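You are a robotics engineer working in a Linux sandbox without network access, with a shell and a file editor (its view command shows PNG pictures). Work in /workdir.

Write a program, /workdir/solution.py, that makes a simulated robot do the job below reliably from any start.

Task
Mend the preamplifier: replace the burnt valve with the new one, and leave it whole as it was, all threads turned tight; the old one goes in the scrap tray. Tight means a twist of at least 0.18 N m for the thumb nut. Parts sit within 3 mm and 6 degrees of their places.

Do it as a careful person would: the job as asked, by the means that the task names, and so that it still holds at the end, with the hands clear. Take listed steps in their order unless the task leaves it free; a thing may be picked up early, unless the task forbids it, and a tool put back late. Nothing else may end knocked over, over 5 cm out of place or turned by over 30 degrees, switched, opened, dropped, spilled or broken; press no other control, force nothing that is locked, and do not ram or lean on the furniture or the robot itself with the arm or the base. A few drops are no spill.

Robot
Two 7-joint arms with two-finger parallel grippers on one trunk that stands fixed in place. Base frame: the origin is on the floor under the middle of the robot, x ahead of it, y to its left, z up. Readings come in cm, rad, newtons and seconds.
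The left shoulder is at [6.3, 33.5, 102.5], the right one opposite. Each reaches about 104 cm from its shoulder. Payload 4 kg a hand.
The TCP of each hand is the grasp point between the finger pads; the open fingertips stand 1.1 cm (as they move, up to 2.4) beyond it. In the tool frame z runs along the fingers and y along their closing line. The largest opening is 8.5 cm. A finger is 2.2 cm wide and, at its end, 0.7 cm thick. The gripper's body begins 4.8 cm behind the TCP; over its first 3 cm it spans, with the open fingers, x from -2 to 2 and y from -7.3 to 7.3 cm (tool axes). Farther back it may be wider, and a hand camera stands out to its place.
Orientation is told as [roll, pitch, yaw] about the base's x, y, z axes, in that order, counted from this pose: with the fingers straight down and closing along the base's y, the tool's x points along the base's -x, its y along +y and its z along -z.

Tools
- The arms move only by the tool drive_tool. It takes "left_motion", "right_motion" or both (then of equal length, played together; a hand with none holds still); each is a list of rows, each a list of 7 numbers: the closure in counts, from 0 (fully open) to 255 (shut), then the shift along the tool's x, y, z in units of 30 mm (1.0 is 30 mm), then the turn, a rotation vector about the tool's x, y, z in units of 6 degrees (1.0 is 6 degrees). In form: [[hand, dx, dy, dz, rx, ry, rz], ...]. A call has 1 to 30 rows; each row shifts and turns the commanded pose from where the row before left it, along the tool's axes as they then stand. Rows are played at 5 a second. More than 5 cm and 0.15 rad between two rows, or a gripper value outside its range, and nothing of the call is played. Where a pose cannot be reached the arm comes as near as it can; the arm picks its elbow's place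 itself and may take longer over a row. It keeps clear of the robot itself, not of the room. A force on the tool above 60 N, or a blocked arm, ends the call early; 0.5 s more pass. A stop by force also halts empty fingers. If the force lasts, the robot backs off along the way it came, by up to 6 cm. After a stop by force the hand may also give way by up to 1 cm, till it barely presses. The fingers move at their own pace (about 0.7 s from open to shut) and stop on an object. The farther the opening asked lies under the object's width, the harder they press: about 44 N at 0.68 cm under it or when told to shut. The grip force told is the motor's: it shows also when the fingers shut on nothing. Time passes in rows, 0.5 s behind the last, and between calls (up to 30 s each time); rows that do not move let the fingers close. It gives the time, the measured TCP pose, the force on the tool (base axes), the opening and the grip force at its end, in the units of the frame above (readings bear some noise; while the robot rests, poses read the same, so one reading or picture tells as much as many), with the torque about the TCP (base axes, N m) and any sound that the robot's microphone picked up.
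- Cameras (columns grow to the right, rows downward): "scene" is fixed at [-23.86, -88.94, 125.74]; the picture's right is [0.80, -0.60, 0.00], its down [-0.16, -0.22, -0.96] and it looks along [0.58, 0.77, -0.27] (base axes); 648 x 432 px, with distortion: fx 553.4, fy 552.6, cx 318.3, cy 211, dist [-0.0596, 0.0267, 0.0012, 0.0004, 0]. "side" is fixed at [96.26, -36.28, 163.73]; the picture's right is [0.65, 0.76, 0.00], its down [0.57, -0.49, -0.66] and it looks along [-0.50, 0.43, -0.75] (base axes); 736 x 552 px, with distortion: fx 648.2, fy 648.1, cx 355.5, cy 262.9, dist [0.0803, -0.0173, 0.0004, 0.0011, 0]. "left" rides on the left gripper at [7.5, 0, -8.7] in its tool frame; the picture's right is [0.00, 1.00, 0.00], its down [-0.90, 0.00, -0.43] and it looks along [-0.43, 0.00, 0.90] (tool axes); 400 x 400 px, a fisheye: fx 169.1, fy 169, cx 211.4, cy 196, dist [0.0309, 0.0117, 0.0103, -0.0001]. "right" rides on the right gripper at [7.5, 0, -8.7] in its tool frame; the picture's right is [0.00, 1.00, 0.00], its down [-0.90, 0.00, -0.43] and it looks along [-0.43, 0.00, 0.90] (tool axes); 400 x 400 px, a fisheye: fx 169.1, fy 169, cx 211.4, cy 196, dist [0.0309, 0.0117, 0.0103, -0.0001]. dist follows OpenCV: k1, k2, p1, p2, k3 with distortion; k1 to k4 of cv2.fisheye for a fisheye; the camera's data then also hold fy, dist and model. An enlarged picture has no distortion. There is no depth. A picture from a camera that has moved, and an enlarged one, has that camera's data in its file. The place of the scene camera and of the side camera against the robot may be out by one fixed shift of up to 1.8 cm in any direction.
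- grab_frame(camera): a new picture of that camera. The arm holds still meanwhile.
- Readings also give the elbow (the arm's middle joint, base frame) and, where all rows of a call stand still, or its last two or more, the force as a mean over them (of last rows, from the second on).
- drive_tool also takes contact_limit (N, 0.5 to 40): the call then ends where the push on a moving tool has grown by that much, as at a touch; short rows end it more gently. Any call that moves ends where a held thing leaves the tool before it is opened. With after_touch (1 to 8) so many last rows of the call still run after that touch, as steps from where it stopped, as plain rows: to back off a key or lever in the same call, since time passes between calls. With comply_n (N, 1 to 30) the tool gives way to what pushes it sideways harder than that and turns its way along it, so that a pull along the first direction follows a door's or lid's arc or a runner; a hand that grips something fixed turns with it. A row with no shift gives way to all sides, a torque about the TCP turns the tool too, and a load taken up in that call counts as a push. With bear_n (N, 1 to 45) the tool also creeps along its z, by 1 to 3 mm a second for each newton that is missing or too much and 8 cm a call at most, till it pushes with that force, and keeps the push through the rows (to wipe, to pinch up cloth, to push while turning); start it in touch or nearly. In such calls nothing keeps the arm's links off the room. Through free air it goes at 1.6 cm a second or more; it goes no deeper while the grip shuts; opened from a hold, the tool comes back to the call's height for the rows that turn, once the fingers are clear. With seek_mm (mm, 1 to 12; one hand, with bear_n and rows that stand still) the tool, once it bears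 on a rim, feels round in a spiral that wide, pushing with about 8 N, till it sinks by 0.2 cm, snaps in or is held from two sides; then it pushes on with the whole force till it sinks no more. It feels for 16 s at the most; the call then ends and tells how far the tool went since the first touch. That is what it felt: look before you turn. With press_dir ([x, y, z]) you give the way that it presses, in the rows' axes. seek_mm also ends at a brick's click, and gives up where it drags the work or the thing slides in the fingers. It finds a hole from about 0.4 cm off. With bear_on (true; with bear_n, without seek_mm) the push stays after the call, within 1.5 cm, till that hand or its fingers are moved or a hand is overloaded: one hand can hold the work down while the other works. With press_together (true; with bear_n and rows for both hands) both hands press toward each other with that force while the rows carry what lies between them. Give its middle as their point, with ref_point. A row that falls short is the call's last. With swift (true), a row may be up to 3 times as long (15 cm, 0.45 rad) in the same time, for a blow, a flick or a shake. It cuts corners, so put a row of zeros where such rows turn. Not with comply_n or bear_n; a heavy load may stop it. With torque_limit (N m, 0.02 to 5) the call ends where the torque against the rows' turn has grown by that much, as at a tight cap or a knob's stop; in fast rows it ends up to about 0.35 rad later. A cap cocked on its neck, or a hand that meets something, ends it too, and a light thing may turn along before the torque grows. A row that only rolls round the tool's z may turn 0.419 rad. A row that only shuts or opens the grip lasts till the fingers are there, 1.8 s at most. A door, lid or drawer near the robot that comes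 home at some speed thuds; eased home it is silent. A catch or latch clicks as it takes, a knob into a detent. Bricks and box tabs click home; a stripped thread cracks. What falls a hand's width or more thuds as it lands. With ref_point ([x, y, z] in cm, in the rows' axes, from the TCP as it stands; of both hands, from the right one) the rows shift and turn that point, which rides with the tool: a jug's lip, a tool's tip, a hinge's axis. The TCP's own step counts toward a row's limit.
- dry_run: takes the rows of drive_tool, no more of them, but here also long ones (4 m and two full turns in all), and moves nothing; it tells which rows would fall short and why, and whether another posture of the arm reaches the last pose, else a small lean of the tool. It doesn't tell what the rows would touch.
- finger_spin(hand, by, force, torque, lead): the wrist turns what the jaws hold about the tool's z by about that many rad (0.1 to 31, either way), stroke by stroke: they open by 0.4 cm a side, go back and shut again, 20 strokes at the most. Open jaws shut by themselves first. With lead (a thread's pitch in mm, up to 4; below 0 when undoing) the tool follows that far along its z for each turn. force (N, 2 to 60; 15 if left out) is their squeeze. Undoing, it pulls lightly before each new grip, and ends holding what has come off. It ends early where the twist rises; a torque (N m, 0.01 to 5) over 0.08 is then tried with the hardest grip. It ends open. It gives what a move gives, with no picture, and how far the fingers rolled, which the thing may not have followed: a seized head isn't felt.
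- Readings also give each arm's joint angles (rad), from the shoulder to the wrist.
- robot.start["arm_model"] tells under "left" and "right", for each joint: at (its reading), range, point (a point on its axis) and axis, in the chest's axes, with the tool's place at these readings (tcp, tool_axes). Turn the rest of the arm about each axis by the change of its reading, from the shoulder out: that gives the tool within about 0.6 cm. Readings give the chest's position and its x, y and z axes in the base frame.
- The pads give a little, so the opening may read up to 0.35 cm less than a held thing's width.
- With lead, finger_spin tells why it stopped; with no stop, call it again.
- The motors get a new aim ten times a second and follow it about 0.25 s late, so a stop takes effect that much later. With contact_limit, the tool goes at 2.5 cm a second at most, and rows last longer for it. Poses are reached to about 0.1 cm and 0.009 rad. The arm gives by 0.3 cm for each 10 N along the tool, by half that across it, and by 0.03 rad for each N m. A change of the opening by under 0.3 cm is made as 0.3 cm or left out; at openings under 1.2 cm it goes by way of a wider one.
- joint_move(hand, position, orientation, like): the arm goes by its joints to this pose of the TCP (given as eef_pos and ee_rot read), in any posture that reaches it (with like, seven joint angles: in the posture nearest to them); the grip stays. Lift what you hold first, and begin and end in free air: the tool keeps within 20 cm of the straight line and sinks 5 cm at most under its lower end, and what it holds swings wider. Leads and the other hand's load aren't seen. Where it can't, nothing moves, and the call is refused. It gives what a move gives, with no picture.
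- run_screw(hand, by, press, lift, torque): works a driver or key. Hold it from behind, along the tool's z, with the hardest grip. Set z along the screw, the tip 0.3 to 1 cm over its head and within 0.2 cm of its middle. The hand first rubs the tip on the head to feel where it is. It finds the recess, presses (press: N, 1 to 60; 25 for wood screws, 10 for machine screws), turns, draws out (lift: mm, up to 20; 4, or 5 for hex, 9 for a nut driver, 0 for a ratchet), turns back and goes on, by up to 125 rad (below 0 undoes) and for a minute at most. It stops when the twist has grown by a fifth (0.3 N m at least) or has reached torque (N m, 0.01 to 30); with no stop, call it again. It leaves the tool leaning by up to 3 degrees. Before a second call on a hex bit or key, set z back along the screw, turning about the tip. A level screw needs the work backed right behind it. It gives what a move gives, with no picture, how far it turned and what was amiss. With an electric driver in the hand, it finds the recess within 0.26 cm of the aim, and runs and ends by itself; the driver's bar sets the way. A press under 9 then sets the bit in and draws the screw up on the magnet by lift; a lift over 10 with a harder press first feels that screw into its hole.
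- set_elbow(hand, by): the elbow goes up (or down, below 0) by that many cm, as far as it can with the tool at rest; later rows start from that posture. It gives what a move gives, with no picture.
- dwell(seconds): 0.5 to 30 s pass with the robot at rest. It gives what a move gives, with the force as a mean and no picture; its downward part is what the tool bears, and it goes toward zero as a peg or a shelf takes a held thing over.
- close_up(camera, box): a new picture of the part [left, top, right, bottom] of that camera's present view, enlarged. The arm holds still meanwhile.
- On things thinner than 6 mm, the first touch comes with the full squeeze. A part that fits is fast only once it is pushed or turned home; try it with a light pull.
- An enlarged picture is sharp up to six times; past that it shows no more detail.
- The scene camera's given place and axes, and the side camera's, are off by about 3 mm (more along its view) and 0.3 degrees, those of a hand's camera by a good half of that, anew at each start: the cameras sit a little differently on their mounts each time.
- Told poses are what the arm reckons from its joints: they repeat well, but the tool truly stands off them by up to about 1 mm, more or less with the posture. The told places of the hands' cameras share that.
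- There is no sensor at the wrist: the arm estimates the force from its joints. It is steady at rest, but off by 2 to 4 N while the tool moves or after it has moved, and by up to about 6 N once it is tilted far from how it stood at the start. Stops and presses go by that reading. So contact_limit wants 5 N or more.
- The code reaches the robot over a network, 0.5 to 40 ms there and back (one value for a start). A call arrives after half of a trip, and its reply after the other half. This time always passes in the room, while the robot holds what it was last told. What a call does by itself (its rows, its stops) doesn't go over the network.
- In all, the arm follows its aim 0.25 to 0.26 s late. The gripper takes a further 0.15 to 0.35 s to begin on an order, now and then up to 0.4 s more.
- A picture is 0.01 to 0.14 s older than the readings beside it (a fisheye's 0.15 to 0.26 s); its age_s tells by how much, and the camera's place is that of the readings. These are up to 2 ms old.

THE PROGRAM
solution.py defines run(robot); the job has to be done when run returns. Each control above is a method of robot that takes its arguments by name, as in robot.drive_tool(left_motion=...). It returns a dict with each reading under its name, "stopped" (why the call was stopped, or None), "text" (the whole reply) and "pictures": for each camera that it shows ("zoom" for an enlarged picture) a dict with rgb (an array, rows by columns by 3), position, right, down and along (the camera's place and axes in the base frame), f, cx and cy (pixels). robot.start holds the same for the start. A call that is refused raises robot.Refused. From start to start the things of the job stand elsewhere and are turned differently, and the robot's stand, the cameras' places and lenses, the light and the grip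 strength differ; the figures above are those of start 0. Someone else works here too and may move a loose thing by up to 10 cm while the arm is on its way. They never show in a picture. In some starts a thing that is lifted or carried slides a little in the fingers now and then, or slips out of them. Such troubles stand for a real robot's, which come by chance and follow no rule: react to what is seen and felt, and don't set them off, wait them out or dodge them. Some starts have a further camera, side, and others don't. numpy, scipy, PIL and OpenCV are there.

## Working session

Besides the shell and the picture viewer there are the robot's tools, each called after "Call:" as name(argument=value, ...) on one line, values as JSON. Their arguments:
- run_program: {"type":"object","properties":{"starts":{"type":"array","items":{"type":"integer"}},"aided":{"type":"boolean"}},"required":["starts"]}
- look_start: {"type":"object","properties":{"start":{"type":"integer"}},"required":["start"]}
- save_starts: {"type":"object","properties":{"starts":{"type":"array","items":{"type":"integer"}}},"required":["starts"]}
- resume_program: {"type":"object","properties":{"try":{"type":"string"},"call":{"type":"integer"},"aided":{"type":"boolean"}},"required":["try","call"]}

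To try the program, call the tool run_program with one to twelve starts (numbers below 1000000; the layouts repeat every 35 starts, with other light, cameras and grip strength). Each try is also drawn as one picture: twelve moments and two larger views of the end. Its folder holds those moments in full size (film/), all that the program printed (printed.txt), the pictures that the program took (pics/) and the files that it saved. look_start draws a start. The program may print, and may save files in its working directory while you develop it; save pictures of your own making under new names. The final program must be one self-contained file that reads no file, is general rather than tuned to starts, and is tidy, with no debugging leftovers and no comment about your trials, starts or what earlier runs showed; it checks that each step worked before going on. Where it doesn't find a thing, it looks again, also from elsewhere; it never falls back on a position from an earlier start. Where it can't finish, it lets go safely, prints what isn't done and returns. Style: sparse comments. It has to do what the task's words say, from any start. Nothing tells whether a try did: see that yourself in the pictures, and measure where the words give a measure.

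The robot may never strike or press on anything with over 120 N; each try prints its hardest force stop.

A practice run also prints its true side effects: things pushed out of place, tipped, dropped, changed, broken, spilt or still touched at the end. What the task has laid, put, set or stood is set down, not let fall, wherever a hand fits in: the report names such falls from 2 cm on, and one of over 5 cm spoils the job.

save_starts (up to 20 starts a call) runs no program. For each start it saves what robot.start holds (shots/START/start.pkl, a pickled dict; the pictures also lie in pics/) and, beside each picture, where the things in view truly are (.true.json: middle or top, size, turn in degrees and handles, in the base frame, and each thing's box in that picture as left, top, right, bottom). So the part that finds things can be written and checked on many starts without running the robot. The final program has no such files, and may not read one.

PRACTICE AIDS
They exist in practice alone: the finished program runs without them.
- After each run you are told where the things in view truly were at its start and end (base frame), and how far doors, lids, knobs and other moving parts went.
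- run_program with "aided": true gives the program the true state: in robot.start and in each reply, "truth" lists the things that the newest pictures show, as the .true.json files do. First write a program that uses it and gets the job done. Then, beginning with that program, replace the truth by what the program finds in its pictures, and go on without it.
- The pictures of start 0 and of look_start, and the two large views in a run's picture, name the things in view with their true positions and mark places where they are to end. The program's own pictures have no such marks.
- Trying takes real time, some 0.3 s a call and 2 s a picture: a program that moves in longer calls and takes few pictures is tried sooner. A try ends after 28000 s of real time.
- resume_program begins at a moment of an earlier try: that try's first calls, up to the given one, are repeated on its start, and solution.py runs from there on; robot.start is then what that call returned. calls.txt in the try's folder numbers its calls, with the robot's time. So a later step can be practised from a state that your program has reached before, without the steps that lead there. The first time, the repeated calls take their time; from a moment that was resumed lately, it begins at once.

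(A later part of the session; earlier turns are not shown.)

Call:
run_program(starts=[15,16,17,19,22,24,27,29,31,34,1,4], aided=true)

```text
start 15: the program ran to its end; ended at 1545 s after 697 calls; force stops 0; side effects: none; picture: runs/030_start15/film.png
truly, at the start (base frame, cm): preamplifier chassis middle [46.8, -46.6, 84.1], turned -134.0 degrees; valve cage middle [45.5, -45.3, 85.4], turned -134.0 degrees; valve middle [48.6, -42.0, 85.0], turned -134.0 degrees; valve middle [45.5, -45.3, 85.0], turned -134.0 degrees; valve middle [38.1, -62.4, 80.9], turned -134.0 degrees; thumb nut middle [51.1, -39.3, 90.6], turned -134.0 degrees; thumb nut middle [39.8, -51.2, 90.6], turned -134.0 degrees; burnt valve middle [42.4, -48.5, 85.0], turned -134.0 degrees; scrap tray top [25.6, -63.9, 77.3], turned -134.0 degrees; scrap tray middle [25.6, -63.9, 78.4], turned -134.0 degrees; preamplifier service board middle [46.8, -46.6, 77.1], turned -134.0 degrees; disc writer write button middle [52.6, -64.8, 80.2], slid to -0.0 (shut 0.0, open 0.2); disc writer verify button middle [44.3, -73.0, 80.2], slid to -0.0 (shut 0.0, open 0.2); cassette deck input knob middle [64.7, -56.9, 83.1], turned to 162.0 degrees (shut 0.0, open 270.0)
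truly, at the end (base frame, cm): preamplifier chassis middle [46.8, -46.6, 84.1], turned -134.0 degrees; valve cage middle [45.4, -45.3, 85.4], turned -133.0 degrees; valve middle [48.6, -42.0, 85.0], turned -134.0 degrees; valve middle [45.5, -45.3, 85.0], turned -134.0 degrees; valve middle [42.4, -48.5, 85.0], turned -134.0 degrees; thumb nut middle [51.1, -39.3, 90.6], turned 177.0 degrees; thumb nut middle [39.8, -51.2, 90.6], turned 25.0 degrees; burnt valve middle [26.0, -63.4, 78.8], turned 65.0 degrees; scrap tray top [25.6, -63.9, 77.3], turned -134.0 degrees; cassette deck dub button middle [68.6, -50.9, 82.6], slid to -0.0 (shut 0.0, open 0.2); cassette deck input knob middle [64.7, -56.9, 83.1], turned to 162.0 degrees (shut 0.0, open 270.0); preamplifier service board middle [46.8, -46.6, 77.1], turned -134.0 degrees; cassette deck stop button middle [71.4, -48.1, 82.6], slid to -0.0 (shut 0.0, open 0.2); cassette deck forward button middle [74.3, -45.2, 82.6], slid to -0.0 (shut 0.0, open 0.2); cassette deck play button middle [77.1, -42.4, 82.6], slid to -0.0 (shut 0.0, open 0.2); disc writer write button middle [52.6, -64.8, 80.2], slid to -0.0 (shut 0.0, open 0.2)
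truly, parts that move: disc writer write button slides from 0 (shut) to 2 (open) mm: -0 at the start, -0 to -0 on the way, -0 at the end; disc writer verify button slides from 0 (shut) to 2 (open) mm: -0 at the start, -0 to -0 on the way, -0 at the end; cassette deck input knob turns from 0 (shut) to 270 (open) degrees: 162 at the start, 162 to 162 on the way, 162 at the end; cassette deck dub button slides from 0 (shut) to 2 (open) mm: -0 at the start, -0 to -0 on the way, -0 at the end; cassette deck stop button slides from 0 (shut) to 2 (open) mm: -0 at the start, -0 to -0 on the way, -0 at the end; cassette deck forward button slides from 0 (shut) to 2 (open) mm: -0 at the start, -0 to -0 on the way, -0 at the end; cassette deck play button slides from 0 (shut) to 2 (open) mm: -0 at the start, -0 to -0 on the way, -0 at the end; cassette deck rewind button slides from 0 (shut) to 2 (open) mm: -0 at the start, -0 to -0 on the way, -0 at the end
calls 698 real 1899 began 13:48:26

start 16: the program ran to its end; ended at 1559 s after 713 calls; force stops 0; side effects: none; picture: runs/030_start16/film.png
truly, at the start (base frame, cm): preamplifier chassis middle [50.2, 57.6, 84.1], turned -47.0 degrees; valve cage middle [48.8, 56.2, 85.4], turned -47.0 degrees; valve middle [45.7, 59.5, 85.0], turned -47.0 degrees; valve middle [48.8, 56.2, 85.0], turned -47.0 degrees; valve middle [65.5, 47.9, 80.9], turned -47.0 degrees; thumb nut middle [43.2, 62.2, 90.6], turned -47.0 degrees; thumb nut middle [54.4, 50.3, 90.6], turned -47.0 degrees; burnt valve middle [51.9, 53.0, 85.0], turned -47.0 degrees; scrap tray top [66.3, 35.4, 77.3], turned -47.0 degrees; preamplifier service board middle [50.2, 57.6, 77.1], turned -47.0 degrees
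truly, at the end (base frame, cm): preamplifier chassis middle [50.2, 57.5, 84.1], turned -47.0 degrees; valve cage middle [48.8, 56.3, 85.4], turned -47.0 degrees; valve middle [45.7, 59.5, 85.0], turned -47.0 degrees; valve middle [48.8, 56.2, 85.0], turned -47.0 degrees; valve middle [51.9, 52.9, 85.0], turned -47.0 degrees; thumb nut middle [43.2, 62.2, 90.6], turned 118.0 degrees; thumb nut middle [54.4, 50.2, 90.6], turned -65.0 degrees; burnt valve middle [67.6, 36.4, 78.8], turned 60.0 degrees; scrap tray top [66.3, 35.3, 77.3], turned -47.0 degrees; scrap tray middle [66.3, 35.3, 78.4], turned -47.0 degrees; preamplifier service board middle [50.2, 57.5, 77.1], turned -47.0 degrees
truly, parts that move: cassette deck stop button slides from 0 (shut) to 2 (open) mm: -0 at the start, -0 to -0 on the way, -0 at the end; cassette deck dub button slides from 0 (shut) to 2 (open) mm: -0 at the start, -0 to -0 on the way, -0 at the end; cassette deck forward button slides from 0 (shut) to 2 (open) mm: -0 at the start, -0 to -0 on the way, -0 at the end; cassette deck play button slides from 0 (shut) to 2 (open) mm: -0 at the start, -0 to -0 on the way, -0 at the end; cassette deck input knob turns from 0 (shut) to 270 (open) degrees: 162 at the start, 162 to 162 on the way, 162 at the end; cassette deck rewind button slides from 0 (shut) to 2 (open) mm: -0 at the start, -0 to -0 on the way, -0 at the end; cassette deck power switch turns from 0 (shut) to 50 (open) degrees: 0 at the start, 0 to 0 on the way, 0 at the end; cable tester test button slides from 0 (shut) to 2 (open) mm: -0 at the start, -0 to -0 on the way, -0 at the end
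Trouble: the clamp bar left the fingers.
calls 714 real 1869 began 13:48:26

start 17: the program ran to its end; ended at 1333 s after 652 calls; force stops 0; side effects: none; picture: runs/030_start17/film.png
truly, at the start (base frame, cm): preamplifier chassis middle [61.9, 14.2, 84.1], turned -92.0 degrees; valve cage middle [60.0, 14.3, 85.4], turned -92.0 degrees; valve middle [60.2, 18.8, 85.0], turned -92.0 degrees; valve middle [60.0, 14.3, 85.0], turned -92.0 degrees; valve middle [65.6, -3.5, 80.9], turned -92.0 degrees; thumb nut middle [60.3, 22.5, 90.6], turned -92.0 degrees; thumb nut middle [59.6, 6.1, 90.6], turned -92.0 degrees; burnt valve middle [59.8, 9.8, 85.0], turned -92.0 degrees; scrap tray top [57.2, -12.8, 77.3], turned -92.0 degrees; scrap tray middle [57.2, -12.8, 78.4], turned -92.0 degrees
truly, at the end (base frame, cm): preamplifier chassis middle [61.8, 14.2, 84.1], turned -92.0 degrees; valve cage middle [60.0, 14.3, 85.4], turned -92.0 degrees; valve middle [60.1, 18.8, 85.0], turned -92.0 degrees; valve middle [59.9, 14.3, 85.0], turned -92.0 degrees; valve middle [59.8, 9.8, 85.0], turned -92.0 degrees; thumb nut middle [60.3, 22.5, 90.6], turned -51.0 degrees; thumb nut middle [61.1, -3.7, 77.7], turned -127.0 degrees; burnt valve middle [57.1, -12.9, 78.8], turned 72.0 degrees; scrap tray top [57.2, -12.8, 77.3], turned -92.0 degrees
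truly, parts that move: drum sampler erase button slides from 0 (shut) to 2 (open) mm: -0 at the start, -0 to -0 on the way, -0 at the end; cassette deck forward button slides from 0 (shut) to 2 (open) mm: -0 at the start, -0 to -0 on the way, -0 at the end; cassette deck stop button slides from 0 (shut) to 2 (open) mm: -0 at the start, -0 to -0 on the way, -0 at the end; cassette deck play button slides from 0 (shut) to 2 (open) mm: -0 at the start, -0 to -0 on the way, -0 at the end; cassette deck dub button slides from 0 (shut) to 2 (open) mm: -0 at the start, -0 to -0 on the way, -0 at the end; cassette deck rewind button slides from 0 (shut) to 2 (open) mm: -0 at the start, -0 to -0 on the way, -0 at the end; cassette deck input knob turns from 0 (shut) to 270 (open) degrees: 162 at the start, 162 to 162 on the way, 162 at the end; cassette deck power switch turns from 0 (shut) to 50 (open) degrees: 0 at the start, 0 to 0 on the way, 0 at the end
Trouble: no hand can get at the right nut.
Trouble: no hand can get at the right nut.
Trouble: no hand can get at the right nut.
Trouble: no hand can get at the right nut.
Trouble: no hand can get at the right nut.
Trouble: no hand can get at the right nut.
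Trouble: no hand can get at the right nut.
Trouble: no hand can get at the right nut.
Not done: screw on the right nut
calls 653 real 1587 began 13:48:26

start 19: the program ran to its end; ended at 1686 s after 860 calls; force stops 0; side effects: none; picture: runs/030_start19/film.png
truly, at the start (base frame, cm): preamplifier chassis middle [66.3, 14.7, 84.1], turned -92.0 degrees; valve cage middle [64.4, 14.7, 85.4], turned -92.0 degrees; valve middle [64.6, 19.2, 85.0], turned -92.0 degrees; valve middle [64.4, 14.7, 85.0], turned -92.0 degrees; valve middle [70.4, -2.9, 80.9], turned -92.0 degrees; thumb nut middle [64.7, 22.9, 90.6], turned -92.0 degrees; thumb nut middle [64.2, 6.5, 90.6], turned -92.0 degrees; burnt valve middle [64.3, 10.2, 85.0], turned -92.0 degrees; scrap tray top [62.1, -12.4, 77.3], turned -92.0 degrees
truly, at the end (base frame, cm): preamplifier chassis middle [66.3, 14.7, 84.1], turned -92.0 degrees; valve cage middle [64.3, 14.8, 85.4], turned -92.0 degrees; valve middle [64.5, 19.2, 85.0], turned -92.0 degrees; valve middle [64.4, 14.7, 85.0], turned -92.0 degrees; valve middle [64.3, 10.2, 85.0], turned -91.0 degrees; thumb nut middle [64.6, 22.9, 90.6], turned 30.0 degrees; thumb nut middle [64.2, 6.5, 90.6], turned 86.0 degrees; burnt valve middle [61.9, -11.5, 78.8], turned 115.0 degrees; scrap tray top [62.1, -12.4, 77.3], turned -92.0 degrees
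truly, parts that move: cassette deck forward button slides from 0 (shut) to 2 (open) mm: -0 at the start, -0 to -0 on the way, -0 at the end; cassette deck play button slides from 0 (shut) to 2 (open) mm: -0 at the start, -0 to -0 on the way, -0 at the end; cassette deck stop button slides from 0 (shut) to 2 (open) mm: -0 at the start, -0 to -0 on the way, -0 at the end; cassette deck rewind button slides from 0 (shut) to 2 (open) mm: -0 at the start, -0 to -0 on the way, -0 at the end; cassette deck dub button slides from 0 (shut) to 2 (open) mm: -0 at the start, -0 to -0 on the way, -0 at the end; cassette deck power switch turns from 0 (shut) to 50 (open) degrees: 0 at the start, 0 to 0 on the way, 0 at the end; cassette deck input knob turns from 0 (shut) to 270 (open) degrees: 162 at the start, 162 to 162 on the way, 162 at the end; disc writer write button slides from 0 (shut) to 2 (open) mm: -0 at the start, -0 to -0 on the way, -0 at the end
Trouble: the nuts were not seen well.
Trouble: the nuts were not seen well.
Trouble: the nuts were not seen well.
Trouble: the nuts were not seen well.
calls 861 real 1916 began 13:49:08

start 22: the program ran to its end; ended at 1691 s after 757 calls; force stops 0; side effects: none; picture: runs/030_start22/film.png
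truly, at the start (base frame, cm): preamplifier chassis middle [67.0, -4.5, 84.1], turned -92.0 degrees; valve cage middle [65.1, -4.4, 85.4], turned -92.0 degrees; valve middle [65.3, 0.0, 85.0], turned -92.0 degrees; valve middle [65.1, -4.4, 85.0], turned -92.0 degrees; valve middle [70.9, -22.2, 80.9], turned -92.0 degrees; thumb nut middle [65.4, 3.7, 90.6], turned -92.0 degrees; thumb nut middle [64.8, -12.6, 90.6], turned -92.0 degrees; burnt valve middle [65.0, -8.9, 85.0], turned -92.0 degrees; scrap tray top [62.5, -31.6, 77.3], turned -92.0 degrees; scrap tray middle [62.5, -31.6, 78.4], turned -92.0 degrees
truly, at the end (base frame, cm): preamplifier chassis middle [67.1, -4.5, 84.1], turned -92.0 degrees; valve cage middle [65.3, -4.5, 85.4], turned -92.0 degrees; valve middle [65.3, 0.0, 85.0], turned -92.0 degrees; valve middle [65.2, -4.5, 85.0], turned -92.0 degrees; valve middle [65.0, -9.0, 85.0], turned -92.0 degrees; thumb nut middle [65.5, 3.7, 90.6], turned -94.0 degrees; thumb nut middle [64.9, -12.7, 90.6], turned -179.0 degrees; burnt valve middle [62.6, -31.9, 78.8], turned 153.0 degrees; scrap tray top [62.6, -31.6, 77.3], turned -92.0 degrees; preamplifier leaflet middle [69.3, 56.7, 89.3], turned -89.0 degrees; scrap tray middle [62.6, -31.6, 78.4], turned -92.0 degrees
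truly, parts that move: cassette deck dub button slides from 0 (shut) to 2 (open) mm: -0 at the start, -0 to -0 on the way, -0 at the end; cassette deck input knob turns from 0 (shut) to 270 (open) degrees: 162 at the start, 162 to 162 on the way, 162 at the end; cassette deck stop button slides from 0 (shut) to 2 (open) mm: -0 at the start, -0 to -0 on the way, -0 at the end; cassette deck forward button slides from 0 (shut) to 2 (open) mm: -0 at the start, -0 to -0 on the way, -0 at the end; cassette deck play button slides from 0 (shut) to 2 (open) mm: -0 at the start, -0 to -0 on the way, -0 at the end; disc writer write button slides from 0 (shut) to 2 (open) mm: -0 at the start, -0 to -0 on the way, -0 at the end; cassette deck rewind button slides from 0 (shut) to 2 (open) mm: -0 at the start, -0 to -0 on the way, -0 at the end; cassette deck power switch turns from 0 (shut) to 50 (open) degrees: 0 at the start, 0 to 0 on the way, 0 at the end
calls 758 real 1835 began 13:49:54

start 24: the program ran to its end; ended at 1551 s after 733 calls; force stops 0; side effects: none; picture: runs/030_start24/film.png
truly, at the start (base frame, cm): preamplifier chassis middle [56.2, 12.6, 84.1], turned -93.0 degrees; valve cage middle [54.3, 12.7, 85.4], turned -93.0 degrees; valve middle [54.5, 17.2, 85.0], turned -93.0 degrees; valve middle [54.3, 12.7, 85.0], turned -93.0 degrees; valve middle [59.8, -5.1, 80.9], turned -93.0 degrees; thumb nut middle [54.7, 20.9, 90.6], turned -93.0 degrees; thumb nut middle [53.9, 4.5, 90.6], turned -93.0 degrees; burnt valve middle [54.1, 8.2, 85.0], turned -93.0 degrees; scrap tray top [51.3, -14.4, 77.3], turned -93.0 degrees; scrap tray middle [51.3, -14.4, 78.4], turned -93.0 degrees; preamplifier service board middle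 [56.2, 12.6, 77.1], turned -93.0 degrees; disc writer write button middle [73.0, -13.7, 80.2], slid to -0.0 (shut 0.0, open 0.2); cassette deck input knob middle [76.0, 0.5, 83.1], turned to 162.0 degrees (shut 0.0, open 270.0); cassette deck dub button middle [74.5, 7.5, 82.6], slid to -0.0 (shut 0.0, open 0.2); disc writer verify button middle [73.0, -25.3, 80.2], slid to -0.0 (shut 0.0, open 0.2); cassette deck stop button middle [74.5, 11.5, 82.6], slid to -0.0 (shut 0.0, open 0.2)
truly, at the end (base frame, cm): preamplifier chassis middle [56.2, 12.6, 84.1], turned -93.0 degrees; valve cage middle [54.2, 12.8, 85.4], turned -93.0 degrees; valve middle [54.5, 17.2, 85.0], turned -93.0 degrees; valve middle [54.3, 12.7, 85.0], turned -93.0 degrees; valve middle [54.0, 8.2, 85.0], turned -93.0 degrees; thumb nut middle [54.7, 20.9, 90.6], turned 138.0 degrees; thumb nut middle [53.9, 4.5, 90.6], turned 103.0 degrees; burnt valve middle [51.2, -14.3, 78.8], turned 111.0 degrees; scrap tray top [51.3, -14.4, 77.3], turned -93.0 degrees; cassette deck power switch middle [75.9, 31.0, 83.5], turned to 0.0 degrees (shut 0.0, open 50.0); drum sampler erase button middle [73.5, -42.5, 80.7], slid to -0.0 (shut 0.0, open 0.2); cable tester test button middle [74.2, 49.5, 80.7], slid to -0.0 (shut 0.0, open 0.2); drum sampler play button middle [76.5, -42.5, 80.7], slid to -0.0 (shut 0.0, open 0.2); cassette deck rewind button middle [74.5, 23.5, 82.6], slid to -0.0 (shut 0.0, open 0.2); sampler hat pad middle [75.0, -50.6, 80.8], slid to -0.0 (shut 0.0, open 0.2); disc writer verify button middle [73.0, -25.3, 80.2], slid to -0.0 (shut 0.0, open 0.2)
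truly, parts that move: disc writer write button slides from 0 (shut) to 2 (open) mm: -0 at the start, -0 to -0 on the way, -0 at the end; cassette deck input knob turns from 0 (shut) to 270 (open) degrees: 162 at the start, 162 to 162 on the way, 162 at the end; cassette deck dub button slides from 0 (shut) to 2 (open) mm: -0 at the start, -0 to -0 on the way, -0 at the end; disc writer verify button slides from 0 (shut) to 2 (open) mm: -0 at the start, -0 to -0 on the way, -0 at the end; cassette deck stop button slides from 0 (shut) to 2 (open) mm: -0 at the start, -0 to -0 on the way, -0 at the end; cassette deck power switch turns from 0 (shut) to 50 (open) degrees: 0 at the start, 0 to 0 on the way, 0 at the end; cable tester test button slides from 0 (shut) to 2 (open) mm: -0 at the start, -0 to -0 on the way, -0 at the end; drum sampler erase button slides from 0 (shut) to 2 (open) mm: -0 at the start, -0 to -0 on the way, -0 at the end
calls 734 real 1742 began 13:49:59

start 27: the program ran to its end; ended at 1508 s after 701 calls; force stops 0; side effects: none; picture: runs/030_start27/film.png
truly, at the start (base frame, cm): preamplifier chassis middle [54.5, 45.9, 84.1], turned -45.0 degrees; valve cage middle [53.2, 44.5, 85.4], turned -45.0 degrees; valve middle [50.0, 47.7, 85.0], turned -45.0 degrees; valve middle [53.2, 44.5, 85.0], turned -45.0 degrees; valve middle [70.1, 36.7, 80.9], turned -45.0 degrees; thumb nut middle [47.4, 50.3, 90.6], turned -45.0 degrees; thumb nut middle [59.0, 38.7, 90.6], turned -45.0 degrees; burnt valve middle [56.3, 41.4, 85.0], turned -45.0 degrees; scrap tray top [71.3, 24.2, 77.3], turned -45.0 degrees; preamplifier service board middle [54.5, 45.9, 77.1], turned -45.0 degrees; cassette deck dub button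 middle [61.5, 65.1, 82.6], slid to -0.0 (shut 0.0, open 0.2); cassette deck stop button middle [58.7, 67.9, 82.6], slid to -0.0 (shut 0.0, open 0.2); cassette deck input knob middle [67.5, 61.2, 83.1], turned to 162.0 degrees (shut 0.0, open 270.0); cassette deck forward button middle [55.9, 70.7, 82.6], slid to -0.0 (shut 0.0, open 0.2); cassette deck play button middle [53.0, 73.5, 82.6], slid to -0.0 (shut 0.0, open 0.2); cassette deck rewind button middle [50.2, 76.4, 82.6], slid to -0.0 (shut 0.0, open 0.2)
truly, at the end (base frame, cm): preamplifier chassis middle [54.5, 45.9, 84.1], turned -45.0 degrees; valve cage middle [53.0, 44.6, 85.4], turned -45.0 degrees; valve middle [50.0, 47.7, 85.0], turned -45.0 degrees; valve middle [53.1, 44.5, 85.0], turned -45.0 degrees; valve middle [56.3, 41.3, 85.0], turned -45.0 degrees; thumb nut middle [47.4, 50.3, 90.6], turned 179.0 degrees; thumb nut middle [58.9, 38.7, 90.6], turned -75.0 degrees; burnt valve middle [71.3, 24.4, 78.8], turned 71.0 degrees; scrap tray top [71.3, 24.2, 77.3], turned -45.0 degrees; preamplifier service board middle [54.5, 45.9, 77.1], turned -45.0 degrees; cassette deck input knob middle [67.5, 61.2, 83.1], turned to 162.0 degrees (shut 0.0, open 270.0); cassette deck dub button middle [61.5, 65.1, 82.6], slid to -0.0 (shut 0.0, open 0.2); cassette deck stop button middle [58.7, 67.9, 82.6], slid to -0.0 (shut 0.0, open 0.2); disc writer write button middle [75.4, 49.0, 80.2], slid to -0.0 (shut 0.0, open 0.2)
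truly, parts that move: cassette deck dub button slides from 0 (shut) to 2 (open) mm: -0 at the start, -0 to -0 on the way, -0 at the end; cassette deck stop button slides from 0 (shut) to 2 (open) mm: -0 at the start, -0 to -0 on the way, -0 at the end; cassette deck input knob turns from 0 (shut) to 270 (open) degrees: 162 at the start, 162 to 162 on the way, 162 at the end; cassette deck forward button slides from 0 (shut) to 2 (open) mm: -0 at the start, -0 to -0 on the way, -0 at the end; cassette deck play button slides from 0 (shut) to 2 (open) mm: -0 at the start, -0 to -0 on the way, -0 at the end; cassette deck rewind button slides from 0 (shut) to 2 (open) mm: -0 at the start, -0 to -0 on the way, -0 at the end; disc writer write button slides from 0 (shut) to 2 (open) mm: -0 at the start, -0 to -0 on the way, -0 at the end; cassette deck power switch turns from 0 (shut) to 50 (open) degrees: 0 at the start, 0 to 0 on the way, 0 at the end
calls 702 real 1713 began 13:49:08

start 29: the program ran to its end; ended at 1439 s after 1175 calls; force stops 0; side effects: none; picture: runs/030_start29/film.png
truly, at the start (base frame, cm): preamplifier chassis middle [66.2, -0.9, 84.1], turned -88.0 degrees; valve cage middle [64.3, -1.0, 85.4], turned -88.0 degrees; valve middle [64.1, 3.5, 85.0], turned -88.0 degrees; valve middle [64.3, -1.0, 85.0], turned -88.0 degrees; valve middle [71.3, -18.3, 80.9], turned -88.0 degrees; thumb nut middle [64.0, 7.2, 90.6], turned -88.0 degrees; thumb nut middle [64.5, -9.2, 90.6], turned -88.0 degrees; burnt valve middle [64.4, -5.5, 85.0], turned -88.0 degrees; scrap tray top [63.6, -28.2, 77.3], turned -88.0 degrees; scrap tray middle [63.6, -28.2, 78.4], turned -88.0 degrees
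truly, at the end (base frame, cm): preamplifier chassis middle [66.1, -0.9, 84.1], turned -88.0 degrees; clamp bar middle [78.1, 22.1, 77.7], turned -86.0 degrees; valve cage middle [59.1, 22.9, 81.4], turned -88.0 degrees; valve middle [64.1, 3.5, 85.0], turned -88.0 degrees; valve middle [64.2, -1.0, 85.0], turned -88.0 degrees; valve middle [64.4, -5.5, 85.0], turned -77.0 degrees; thumb nut middle [64.5, 18.5, 77.7], turned -95.0 degrees; thumb nut middle [60.4, -18.1, 77.7], turned -116.0 degrees; burnt valve middle [64.4, -28.6, 78.8], turned -180.0 degrees; scrap tray top [63.6, -28.2, 77.3], turned -88.0 degrees; preamplifier leaflet middle [66.2, 58.5, 89.3], turned -93.0 degrees; scrap tray middle [63.6, -28.2, 78.4], turned -88.0 degrees
truly, parts that move: cassette deck dub button slides from 0 (shut) to 2 (open) mm: -0 at the start, -0 to -0 on the way, -0 at the end; cassette deck stop button slides from 0 (shut) to 2 (open) mm: -0 at the start, -0 to -0 on the way, -0 at the end; cassette deck forward button slides from 0 (shut) to 2 (open) mm: -0 at the start, -0 to -0 on the way, -0 at the end; cassette deck play button slides from 0 (shut) to 2 (open) mm: -0 at the start, -0 to -0 on the way, -0 at the end; cassette deck input knob turns from 0 (shut) to 270 (open) degrees: 162 at the start, 162 to 162 on the way, 162 at the end; cassette deck rewind button slides from 0 (shut) to 2 (open) mm: -0 at the start, -0 to -0 on the way, -0 at the end; cassette deck power switch turns from 0 (shut) to 50 (open) degrees: 0 at the start, 0 to 0 on the way, 0 at the end; cable tester test button slides from 0 (shut) to 2 (open) mm: -0 at the start, -0 to -0 on the way, -0 at the end
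Trouble: the new valve does not sit in its socket.
Trouble: the clamp bar left the fingers.
Trouble: the clamp bar was not found.
Trouble: the clamp bar was not found.
Trouble: the clamp bar was not found.
Trouble: the clamp bar was not found.
Trouble: the clamp bar was not found.
Trouble: the clamp bar was not found.
Trouble: the clamp bar was not found.
Not done: put back the clamp bar; put back the cage; screw on the left nut; screw on the right nut
calls 1176 real 1959 began 13:48:25

start 31: the program ran to its end; ended at 1623 s after 743 calls; force stops 0; side effects: none; picture: runs/030_start31/film.png
truly, at the start (base frame, cm): preamplifier chassis middle [60.7, 1.5, 84.1], turned -91.0 degrees; valve cage middle [58.8, 1.5, 85.4], turned -91.0 degrees; valve middle [58.8, 6.0, 85.0], turned -91.0 degrees; valve middle [58.8, 1.5, 85.0], turned -91.0 degrees; valve middle [65.0, -16.0, 80.9], turned -91.0 degrees; thumb nut middle [58.9, 9.7, 90.6], turned -91.0 degrees; thumb nut middle [58.7, -6.7, 90.6], turned -91.0 degrees; burnt valve middle [58.7, -3.0, 85.0], turned -91.0 degrees; scrap tray top [56.9, -25.6, 77.3], turned -91.0 degrees; scrap tray middle [56.9, -25.6, 78.4], turned -91.0 degrees
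truly, at the end (base frame, cm): preamplifier chassis middle [60.7, 1.5, 84.1], turned -91.0 degrees; valve cage middle [58.8, 1.5, 85.4], turned -90.0 degrees; valve middle [58.8, 6.0, 85.0], turned -91.0 degrees; valve middle [58.8, 1.5, 85.0], turned -91.0 degrees; valve middle [58.8, -3.0, 85.0], turned -91.0 degrees; thumb nut middle [58.9, 9.7, 90.6], turned -95.0 degrees; thumb nut middle [58.7, -6.7, 90.6], turned 24.0 degrees; burnt valve middle [56.8, -26.0, 78.8], turned 20.0 degrees; scrap tray top [56.9, -25.6, 77.3], turned -91.0 degrees; scrap tray middle [56.9, -25.6, 78.4], turned -91.0 degrees; preamplifier leaflet middle [62.7, 63.6, 89.3], turned -94.0 degrees
truly, parts that move: cassette deck forward button slides from 0 (shut) to 2 (open) mm: -0 at the start, -0 to -0 on the way, -0 at the end; cassette deck stop button slides from 0 (shut) to 2 (open) mm: -0 at the start, -0 to -0 on the way, -0 at the end; cassette deck play button slides from 0 (shut) to 2 (open) mm: -0 at the start, -0 to -0 on the way, -0 at the end; cassette deck dub button slides from 0 (shut) to 2 (open) mm: -0 at the start, -0 to -0 on the way, -0 at the end; cassette deck rewind button slides from 0 (shut) to 2 (open) mm: -0 at the start, -0 to -0 on the way, -0 at the end; cassette deck input knob turns from 0 (shut) to 270 (open) degrees: 162 at the start, 162 to 162 on the way, 162 at the end; cassette deck power switch turns from 0 (shut) to 50 (open) degrees: 0 at the start, 0 to 0 on the way, 0 at the end; cable tester test button slides from 0 (shut) to 2 (open) mm: -0 at the start, -0 to -0 on the way, -0 at the end
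calls 744 real 1816 began 13:50:02

start 34: the program ran to its end; ended at 1829 s after 913 calls; force stops 0; side effects: none; picture: runs/030_start34/film.png
truly, at the start (base frame, cm): preamplifier chassis middle [66.6, 3.3, 84.1], turned -87.0 degrees; valve cage middle [64.7, 3.2, 85.4], turned -87.0 degrees; valve middle [64.4, 7.7, 85.0], turned -87.0 degrees; valve middle [64.7, 3.2, 85.0], turned -87.0 degrees; valve middle [72.0, -13.9, 80.9], turned -87.0 degrees; thumb nut middle [64.2, 11.4, 90.6], turned -87.0 degrees; thumb nut middle [65.1, -5.0, 90.6], turned -87.0 degrees; burnt valve middle [64.9, -1.3, 85.0], turned -87.0 degrees; scrap tray top [64.5, -24.0, 77.3], turned -87.0 degrees; scrap tray middle [64.5, -24.0, 78.4], turned -87.0 degrees
truly, at the end (base frame, cm): preamplifier chassis middle [66.5, 3.3, 84.1], turned -87.0 degrees; valve cage middle [64.5, 3.3, 85.4], turned -87.0 degrees; valve middle [64.4, 7.7, 85.0], turned -87.0 degrees; valve middle [64.6, 3.2, 85.0], turned -87.0 degrees; valve middle [64.9, -1.2, 85.0], turned -87.0 degrees; thumb nut middle [64.2, 11.4, 90.6], turned 136.0 degrees; thumb nut middle [65.1, -4.9, 90.6], turned -136.0 degrees; burnt valve middle [64.5, -23.8, 78.8], turned 115.0 degrees; scrap tray top [64.5, -24.0, 77.3], turned -87.0 degrees; preamplifier leaflet middle [65.7, 65.3, 89.3], turned -88.0 degrees; scrap tray middle [64.5, -24.0, 78.4], turned -87.0 degrees
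truly, parts that move: cassette deck play button slides from 0 (shut) to 2 (open) mm: -0 at the start, -0 to -0 on the way, -0 at the end; cassette deck forward button slides from 0 (shut) to 2 (open) mm: -0 at the start, -0 to -0 on the way, -0 at the end; cassette deck rewind button slides from 0 (shut) to 2 (open) mm: -0 at the start, -0 to -0 on the way, -0 at the end; cassette deck stop button slides from 0 (shut) to 2 (open) mm: -0 at the start, -0 to -0 on the way, -0 at the end; cassette deck dub button slides from 0 (shut) to 2 (open) mm: -0 at the start, -0 to -0 on the way, -0 at the end; cassette deck input knob turns from 0 (shut) to 270 (open) degrees: 162 at the start, 162 to 162 on the way, 162 at the end; cassette deck power switch turns from 0 (shut) to 50 (open) degrees: 0 at the start, 0 to 0 on the way, 0 at the end; cable tester test button slides from 0 (shut) to 2 (open) mm: -0 at the start, -0 to -0 on the way, -0 at the end
Trouble: the left nut left the fingers.
Trouble: the left nut left the fingers.
calls 914 real 2055 began 13:49:09

start 1: the program ran to its end; ended at 1617 s after 747 calls; force stops 0; side effects: none; picture: runs/030_start1/film.png
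truly, at the start (base frame, cm): preamplifier chassis middle [61.4, -1.4, 84.1], turned -91.0 degrees; valve cage middle [59.5, -1.4, 85.4], turned -91.0 degrees; valve middle [59.6, 3.1, 85.0], turned -91.0 degrees; valve middle [59.5, -1.4, 85.0], turned -91.0 degrees; valve middle [65.5, -19.0, 80.9], turned -91.0 degrees; thumb nut middle [59.7, 6.8, 90.6], turned -91.0 degrees; thumb nut middle [59.3, -9.6, 90.6], turned -91.0 degrees; burnt valve middle [59.4, -5.9, 85.0], turned -91.0 degrees; scrap tray top [57.3, -28.5, 77.3], turned -91.0 degrees; scrap tray middle [57.3, -28.5, 78.4], turned -91.0 degrees; preamplifier service board middle [61.4, -1.4, 77.1], turned -91.0 degrees
truly, at the end (base frame, cm): preamplifier chassis middle [61.4, -1.4, 84.1], turned -91.0 degrees; valve cage middle [59.5, -1.4, 85.4], turned -91.0 degrees; valve middle [59.6, 3.1, 85.0], turned -91.0 degrees; valve middle [59.5, -1.4, 85.0], turned -91.0 degrees; valve middle [59.4, -5.9, 85.0], turned -91.0 degrees; thumb nut middle [59.7, 6.8, 90.6], turned 157.0 degrees; thumb nut middle [59.3, -9.6, 90.6], turned 161.0 degrees; burnt valve middle [57.3, -28.8, 78.8], turned 133.0 degrees; scrap tray top [57.2, -28.5, 77.3], turned -91.0 degrees; preamplifier leaflet middle [62.8, 59.0, 89.3], turned -94.0 degrees; scrap tray middle [57.2, -28.5, 78.4], turned -91.0 degrees
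truly, parts that move: cassette deck dub button slides from 0 (shut) to 2 (open) mm: -0 at the start, -0 to -0 on the way, -0 at the end; cassette deck stop button slides from 0 (shut) to 2 (open) mm: -0 at the start, -0 to -0 on the way, -0 at the end; cassette deck input knob turns from 0 (shut) to 270 (open) degrees: 162 at the start, 162 to 162 on the way, 162 at the end; cassette deck forward button slides from 0 (shut) to 2 (open) mm: -0 at the start, -0 to -0 on the way, -0 at the end; cassette deck play button slides from 0 (shut) to 2 (open) mm: -0 at the start, -0 to -0 on the way, -0 at the end; cassette deck rewind button slides from 0 (shut) to 2 (open) mm: -0 at the start, -0 to -0 on the way, -0 at the end; cassette deck power switch turns from 0 (shut) to 50 (open) degrees: 0 at the start, 0 to 0 on the way, 0 at the end; battery drawer slides from 0 (shut) to 336 (open) mm: 0 at the start, 0 to 0 on the way, 0 at the end
calls 748 real 1837 began 13:49:59

start 4: the program ran to its end; ended at 1652 s after 780 calls; force stops 0; side effects: none; picture: runs/030_start4/film.png
truly, at the start (base frame, cm): preamplifier chassis middle [57.0, 8.6, 84.1], turned -92.0 degrees; valve cage middle [55.1, 8.7, 85.4], turned -92.0 degrees; valve middle [55.3, 13.2, 85.0], turned -92.0 degrees; valve middle [55.1, 8.7, 85.0], turned -92.0 degrees; valve middle [60.9, -9.0, 80.9], turned -92.0 degrees; thumb nut middle [55.4, 16.9, 90.6], turned -92.0 degrees; thumb nut middle [54.8, 0.5, 90.6], turned -92.0 degrees; burnt valve middle [55.0, 4.2, 85.0], turned -92.0 degrees; scrap tray top [52.5, -18.4, 77.3], turned -92.0 degrees; scrap tray middle [52.5, -18.4, 78.4], turned -92.0 degrees; preamplifier service board middle [57.0, 8.6, 77.1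], turned -92.0 degrees; cassette deck rewind button middle [74.5, 18.5, 82.6], slid to -0.0 (shut 0.0, open 0.2); cassette deck play button middle [74.5, 14.5, 82.6], slid to -0.0 (shut 0.0, open 0.2); cassette deck input knob middle [76.0, -4.5, 83.1], turned to 162.0 degrees (shut 0.0, open 270.0); disc writer write button middle [73.0, -18.7, 80.2], slid to -0.0 (shut 0.0, open 0.2); cassette deck power switch middle [75.9, 26.0, 83.5], turned to 0.0 degrees (shut 0.0, open 50.0)
truly, at the end (base frame, cm): preamplifier chassis middle [57.0, 8.6, 84.1], turned -92.0 degrees; valve cage middle [55.2, 8.8, 85.4], turned -92.0 degrees; valve middle [55.3, 13.2, 85.0], turned -92.0 degrees; valve middle [55.1, 8.7, 85.0], turned -92.0 degrees; valve middle [55.0, 4.2, 85.0], turned -92.0 degrees; thumb nut middle [55.5, 16.9, 90.6], turned -108.0 degrees; thumb nut middle [54.8, 0.5, 90.6], turned -139.0 degrees; burnt valve middle [52.7, -18.5, 78.8], turned 23.0 degrees; scrap tray top [52.6, -18.4, 77.3], turned -92.0 degrees; drum sampler erase button middle [73.5, -47.5, 80.7], slid to -0.0 (shut 0.0, open 0.2); cable tester test button middle [74.2, 44.5, 80.7], slid to -0.0 (shut 0.0, open 0.2); disc writer verify button middle [73.0, -30.3, 80.2], slid to -0.0 (shut 0.0, open 0.2); scrap tray middle [52.6, -18.4, 78.4], turned -92.0 degrees; cassette deck power switch middle [75.9, 26.0, 83.5], turned to 0.0 degrees (shut 0.0, open 50.0); drum sampler play button middle [76.5, -47.5, 80.7], slid to -0.0 (shut 0.0, open 0.2); preamplifier leaflet middle [55.6, 71.0, 89.3], turned -88.0 degrees
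truly, parts that move: cassette deck rewind button slides from 0 (shut) to 2 (open) mm: -0 at the start, -0 to -0 on the way, -0 at the end; cassette deck play button slides from 0 (shut) to 2 (open) mm: -0 at the start, -0 to -0 on the way, -0 at the end; cassette deck input knob turns from 0 (shut) to 270 (open) degrees: 162 at the start, 162 to 162 on the way, 162 at the end; disc writer write button slides from 0 (shut) to 2 (open) mm: -0 at the start, -0 to -0 on the way, -0 at the end; cassette deck power switch turns from 0 (shut) to 50 (open) degrees: 0 at the start, 0 to 0 on the way, 0 at the end; cable tester test button slides from 0 (shut) to 2 (open) mm: -0 at the start, -0 to -0 on the way, -0 at the end; cassette deck dub button slides from 0 (shut) to 2 (open) mm: -0 at the start, -0 to -0 on the way, -0 at the end; drum sampler erase button slides from 0 (shut) to 2 (open) mm: -0 at the start, -0 to -0 on the way, -0 at the end
Trouble: the left nut left the fingers.
calls 781 real 1895 began 13:49:07
```

```bash
cd /workdir; python dev/ev.py 030 | cut -c1-175 | awk '/^==/{n=0} {n++; if(n<=16 || /spins/) print}' | grep -v "no hand can" | head -130
```

```text
== runs/030_start1
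   19 fit #19 calibrate:_c [59.53,6.95,91.51] y-91.50 share [0.55,0.54,0.37] moved [-0.16,0.07,-0.1] | thumb nut err[-0.17,0.15,0.11]
   spins -13.7 -13.6 -10.6T -14.1 -14.1 -13.6 14.48 14.48 9.128T 2.339T 15.18 14.13 9.215T 0.384T
== runs/030_start15
   18 fit #18 calibrate:_c [51.0,-39.75,91.17] y-133.59 share [0.29,0.19,0.16] moved [0.43,0.24,-0.06] | thumb nut err[-0.1,-0.45,-0.23]
   34 fit #34 calibrate:_c [39.87,-51.17,91.2] y-133.59 share [0.61,0.61,0.33] moved [-0.02,0.06,-0.03] | thumb nut err[0.07,0.03,-0.2]
   spins -14.3 -14.3 -14.3O -14.1 -14.6 -11.5O 15.70 15.18 7.575T 2.827T 16.23 15.70 6.772T 0.192T
== runs/030_start16
   365 #365 l drive n8  p[37.63,78.78,82.16] w0.00 F[1.2,0.6,-2.2] stopped=stopped in row 8 (left hand): the held thing left the tool; the commanded pose is now the measured o
   365 Trouble: the clamp bar left the fingers.
   spins -14.4 -14.4 -11.3O -14.1 -14.1 -11.1T 14.66 14.66 9.285T 2.094T 14.83 14.83 8.133T 2.286T
== runs/030_start17
   42 fit #42 calibrate:_c [60.31,22.47,91.36] y-92.54 share [0.0,0.0,0.0] moved [-0.0,0.0,0.0] | thumb nut err[0.01,-0.03,-0.04]
   57 fit #57 calibrate:_c [60.31,22.47,91.36] y-92.54 share [0.0] moved [-0.0,0.0,0.0] | thumb nut err[0.01,-0.03,-0.04]
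   225 fit #225 sight_load [56.66,38.5,101.75] y-92.66 t-0.1,0.8 share [0.86,0.86,0.86] moved [-0.1,-0.02,0.32] y-0.03 t0.7,0.0 | valve cage err[-0.04,-0.1,-0.25]
   599 fit #599 sight:locate [53.8,-2.58,78.67] y-62.36 share [0.11,0.09,0.08] moved [-0.5,-0.61,0.1] | thumb nut err[-7.3,1.12,0.17]
   611 LOC #611 right nut False [57.56,-12.42,81.53] y14.32 t55.5,14.2 by [2.97,-9.65,2.95] burnt valve err[0.46,0.48,1.03]
   624 fit #624 sight:locate [58.94,-12.27,81.4] y14.81 share [0.47,0.43,0.43] moved [0.94,-0.08,-0.13] y1.13 | burnt valve err[1.84,0.63,0.9] tilt92
   638 LOC #638 right nut False [60.89,-3.77,78.58] by [3.33,8.66,-2.95] thumb nut err[-0.21,-0.07,0.08]
   spins -14.1 -14.1 -11.0T -13.6 -13.6 -13.6O 14.48 14.48 10.01T 1.937T
== runs/030_start19
   35 Trouble: the nuts were not seen well.
   64 Trouble: the nuts were not seen well.
   94 Trouble: the nuts were not seen well.
   123 Trouble: the nuts were not seen well.
   159 fit #159 calibrate:_c [64.55,22.95,91.48] y-92.08 share [0.0] moved [0.0,0.0,0.0] | thumb nut err[-0.15,0.05,0.08]
   174 fit #174 calibrate:_c [64.55,22.95,91.48] y-92.08 share [0.0] moved [0.0,0.0,0.0] | thumb nut err[-0.15,0.05,0.08]
   353 fit #353 sight_load [60.69,38.9,86.79] y-91.19 t-0.3,-0.4 share [0.89,0.88,0.88] moved [-0.02,-0.01,0.55] y0.03 t-0.3,0.0 | valve cage err[-0.11,-0.0,-0.11]
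   spins -14.1 -13.9 -10.8O -13.6 -13.6 -10.4O 14.31 14.31 10.28T 0.785T 14.31 14.31 9.599T 0.663T
== runs/030_start22
   19 fit #19 calibrate:_c [65.78,3.39,91.55] y-92.33 share [0.38,0.13,0.0] moved [0.57,0.24,0.01] | thumb nut err[0.38,-0.31,0.15]
   29 fit #29 calibrate:_c [64.83,3.61,91.47] y-92.33 share [0.21,0.19,0.0] moved [0.39,-0.73,-0.08] | thumb nut err[-0.57,-0.09,0.07]
   469 fit #469 sight_target [65.64,3.62,91.24] y-92.16 share [0.0] moved [0.0,0.0,0.0] | inA [-8.06,0.16,14.34] y-0.16
   674 #674 r drive n10 {'bear_n': 8,'seek_mm': 4} p[64.84,-12.84,92.83] w2.59 F[-1.4,0.7,0.9] stopped=stopped in row 10 (right hand): it sank and bears again,or is held from 
   spins -13.4 -13.4 -13.4 -13.9 -13.9 -10.8O 14.31 14.31 9.599T 0.384T 15.18 14.13 9.407T 4.73T
== runs/030_start24
   56 fit #56 calibrate:_c [54.64,20.9,91.44] y-92.89 share [0.0] moved [-0.0,0.0,0.0] | thumb nut err[-0.06,0.0,0.04]
   223 fit #223 sight_load [51.26,36.88,101.78] y-92.56 t0.0,0.3 share [0.8,0.8,0.8] moved [-0.08,0.03,0.32] y-0.06 t0.3,0.0 | valve cage err[-0.04,-0.02,-0.32]
   306 fit #306 sight_load [50.61,-12.2,98.98] y-75.72 t-10.5,42.6 share [0.95,0.94,0.79] moved [-0.02,0.07,0.35] t0.2,0.0 | burnt valve err[-0.79,2.8,-1.42] tilt50
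   316 fit #316 sight:scrap_valve [51.27,-14.42,79.83] y-92.99 share [0.51,0.51,0.3] moved [-0.09,0.03,-0.13] y-0.13 | scrap tray err[-0.03,-0.02,-0.07]
   464 fit #464 sight_load [54.0,12.78,101.74] y-93.07 t0.2,0.4 share [0.78,0.78,0.78] moved [-0.02,0.03,0.35] y-0.04 t0.5,0.0 | valve cage err[-0.0,-0.02,-0.36]
   spins -14.3 -14.3 -11.1O -13.7 -13.7 -10.6O 14.66 14.66 9.285T 0.209T 14.83 14.83 8.57T 0.035T
== runs/030_start27
   spins -14.3 -14.3 -11.1O -13.7 -13.7 -13.7O 15.18 15.18 8.447T 0.384T 15.01 15.01 8.29T 0.035T
== runs/030_start29
   19 fit #19 calibrate:_c [64.73,6.53,91.1] y-88.14 share [0.27,0.16,0.0] moved [0.59,0.68,-0.1] | thumb nut err[0.73,-0.67,-0.3]
   29 fit #29 calibrate:_c [64.03,7.09,91.2] y-88.14 share [0.0,0.0,0.0] moved [0.0,0.0,0.0] | thumb nut err[0.03,-0.11,-0.2]
   201 fit #201 sight_load [60.25,-18.22,94.59] y61.68 t1.0,-1.2 share [0.8,0.73,0.73] moved [0.03,0.07,0.31] t-1.6,0.0 | thumb nut err[-0.05,-0.12,-0.21]
   386 Trouble: the new valve does not sit in its socket.
   468 #468 l drive n12  p[68.79,20.98,95.68] w0.00 F[-0.5,0.6,0.2] stopped=stopped in row 2 (left hand): the held thing left the tool; the commanded pose is now the measured 
   468 Trouble: the clamp bar left the fingers.
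   476 fit #476 sight:hunt [61.0,18.96,77.94] y-88.22 share [0.61,0.61] moved [0.06,-0.04,0.01] y-1.02 | thumb nut err[-3.5,0.46,-0.56]
   477 fit #477 sight:hunt [60.66,27.47,77.85] y-88.04 share [0.54,0.54,0.48] moved [-0.16,-0.0,-0.08] y0.01 | valve cage err[1.56,4.57,-7.95]
   478 fit #478 sight:hunt [60.67,27.45,77.87] y-88.04 share [0.54,0.54,0.48] moved [-0.14,0.0,-0.06] y0.06 | valve cage err[1.57,4.55,-7.93]
   479 fit #479 sight:hunt [60.87,22.4,77.92] y-88.15 share [0.52,0.52,0.53] moved [-0.17,0.01,-0.01] y-0.45 | thumb nut err[-3.63,3.9,-0.58]
   480 fit #480 sight:hunt [60.87,22.4,77.92] y-88.17 share [0.51,0.51,0.51] moved [-0.18,0.01,-0.01] y-0.48 | thumb nut err[-3.63,3.9,-0.58]
   481 fit #481 sight:hunt [63.86,22.41,78.11] y-87.78 share [0.61,0.6,0.62] moved [-0.2,-0.15,0.18] y-0.67 | thumb nut err[-0.64,3.91,-0.39]
   482 fit #482 sight:hunt [61.09,14.93,77.84] y-88.18 share [0.47,0.47] moved [-0.04,-0.03,-0.09] y-0.54 | thumb nut err[-3.41,-3.57,-0.66]
   487 fit #487 sight:hunt [60.84,19.03,77.73] y-88.10 share [0.52,0.51,0.4] moved [0.2,-0.06,-0.19] y-0.90 | thumb nut err[-3.66,0.53,-0.77]
   488 fit #488 sight:hunt [60.87,19.06,77.79] y-88.12 share [0.53,0.51,0.39] moved [0.17,-0.03,-0.14] y-1.01 | thumb nut err[-3.63,0.56,-0.71]
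   spins -13.6 -13.6 -13.6 -13.7 -13.7 -13.7O
== runs/030_start31
   642 fit #642 sight_load [58.93,-6.73,95.07] y90.40 t-0.1,-2.0 share [0.68,0.64,0.65] moved [-0.04,0.08,-0.44] t2.1,0.0 | thumb nut err[0.13,0.17,0.47] tilt1
   659 #659 r drive n10 {'bear_n': 8,'seek_mm': 4} p[58.73,-6.43,92.97] w2.39 F[2.1,0.7,0.9] stopped=stopped in row 10 (right hand): it sank and bears again,or is held from tw
   spins -13.7 -13.7 -10.6T -14.1 -14.1 -14.1O 14.66 14.66 8.604T 0.384T 15.18 14.13 9.215T 0.367T
== runs/030_start34
   47 fit #47 calibrate:_c [64.71,11.95,91.32] y-87.02 share [0.27,0.29,0.17] moved [-0.57,0.56,0.04] | thumb nut err[0.51,0.55,-0.08]
   57 fit #57 calibrate:_c [64.18,11.35,91.28] y-87.02 share [0.0] moved [0.0,0.0,0.0] | thumb nut err[-0.02,-0.05,-0.12]
   197 fit #197 sight_load [60.9,-14.07,94.97] y62.69 t-1.0,1.7 share [0.66,0.55,0.53] moved [-0.03,0.06,-0.32] t2.2,0.0 | thumb nut err[0.1,-0.17,0.27]
   523 #523 l drive n7  p[64.46,22.73,94.15] w0.00 F[-0.4,0.6,-0.1] stopped=stopped in row 7 (left hand): the held thing left the tool; the commanded pose is now the measured 
   523 Trouble: the left nut left the fingers.
   644 #644 l drive n7  p[64.92,22.67,91.57] w0.00 F[0.1,1.1,0.0] stopped=stopped in row 5 (left hand): the held thing left the tool; the commanded pose is now the measured on
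   644 Trouble: the left nut left the fingers.
   825 #825 r drive n10 {'bear_n': 8,'seek_mm': 4} p[64.98,-4.91,92.75] w2.39 F[-0.9,5.6,8.8]
   spins -13.6 -13.6 -13.6 -13.7 -13.7 -13.7 14.13 14.48 9.774T 0.384T 16.75 16.58 5.096T 0.384T
== runs/030_start4
   56 fit #56 calibrate:_c [55.01,16.68,91.35] y-92.09 share [0.35,0.21,0.16] moved [0.13,-0.43,-0.01] | thumb nut err[-0.39,-0.22,-0.05]
   196 fit #196 sight_load [50.24,-8.02,94.45] y57.71 t0.8,-1.5 share [0.78,0.73,0.73] moved [0.05,-0.03,0.38] t-1.7,-0.0 | thumb nut err[-0.06,0.08,-0.25]
   228 fit #228 sight_load [51.93,33.0,101.78] y-92.16 t0.0,0.7 share [0.88,0.88,0.88] moved [-0.04,-0.05,0.33] y-0.02 t0.7,0.0 | valve cage err[0.03,-0.1,-0.22]
   495 fit #495 sight:locate [57.89,28.05,78.53] y-32.12 share [0.14,0.15,0.14] moved [0.71,0.32,-0.08] | thumb nut err[2.99,-9.55,0.03]
   505 LOC #505 left nut False [55.02,37.49,78.61] by [-2.11,9.35,-0.0] thumb nut err[0.12,-0.11,0.11]
   528 #528 l drive n7  p[54.97,37.33,88.64] w0.00 F[-1.0,-0.5,0.2] stopped=stopped in row 4 (left hand): the held thing left the tool; the commanded pose is now the measured 
   528 Trouble: the left nut left the fingers.
   spins -14.1 -14.1 -14.1O -13.6 -13.6 -13.6 14.66 14.66 9.058T 2.094T 14.66 14.66 8.604T 0.384T
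```

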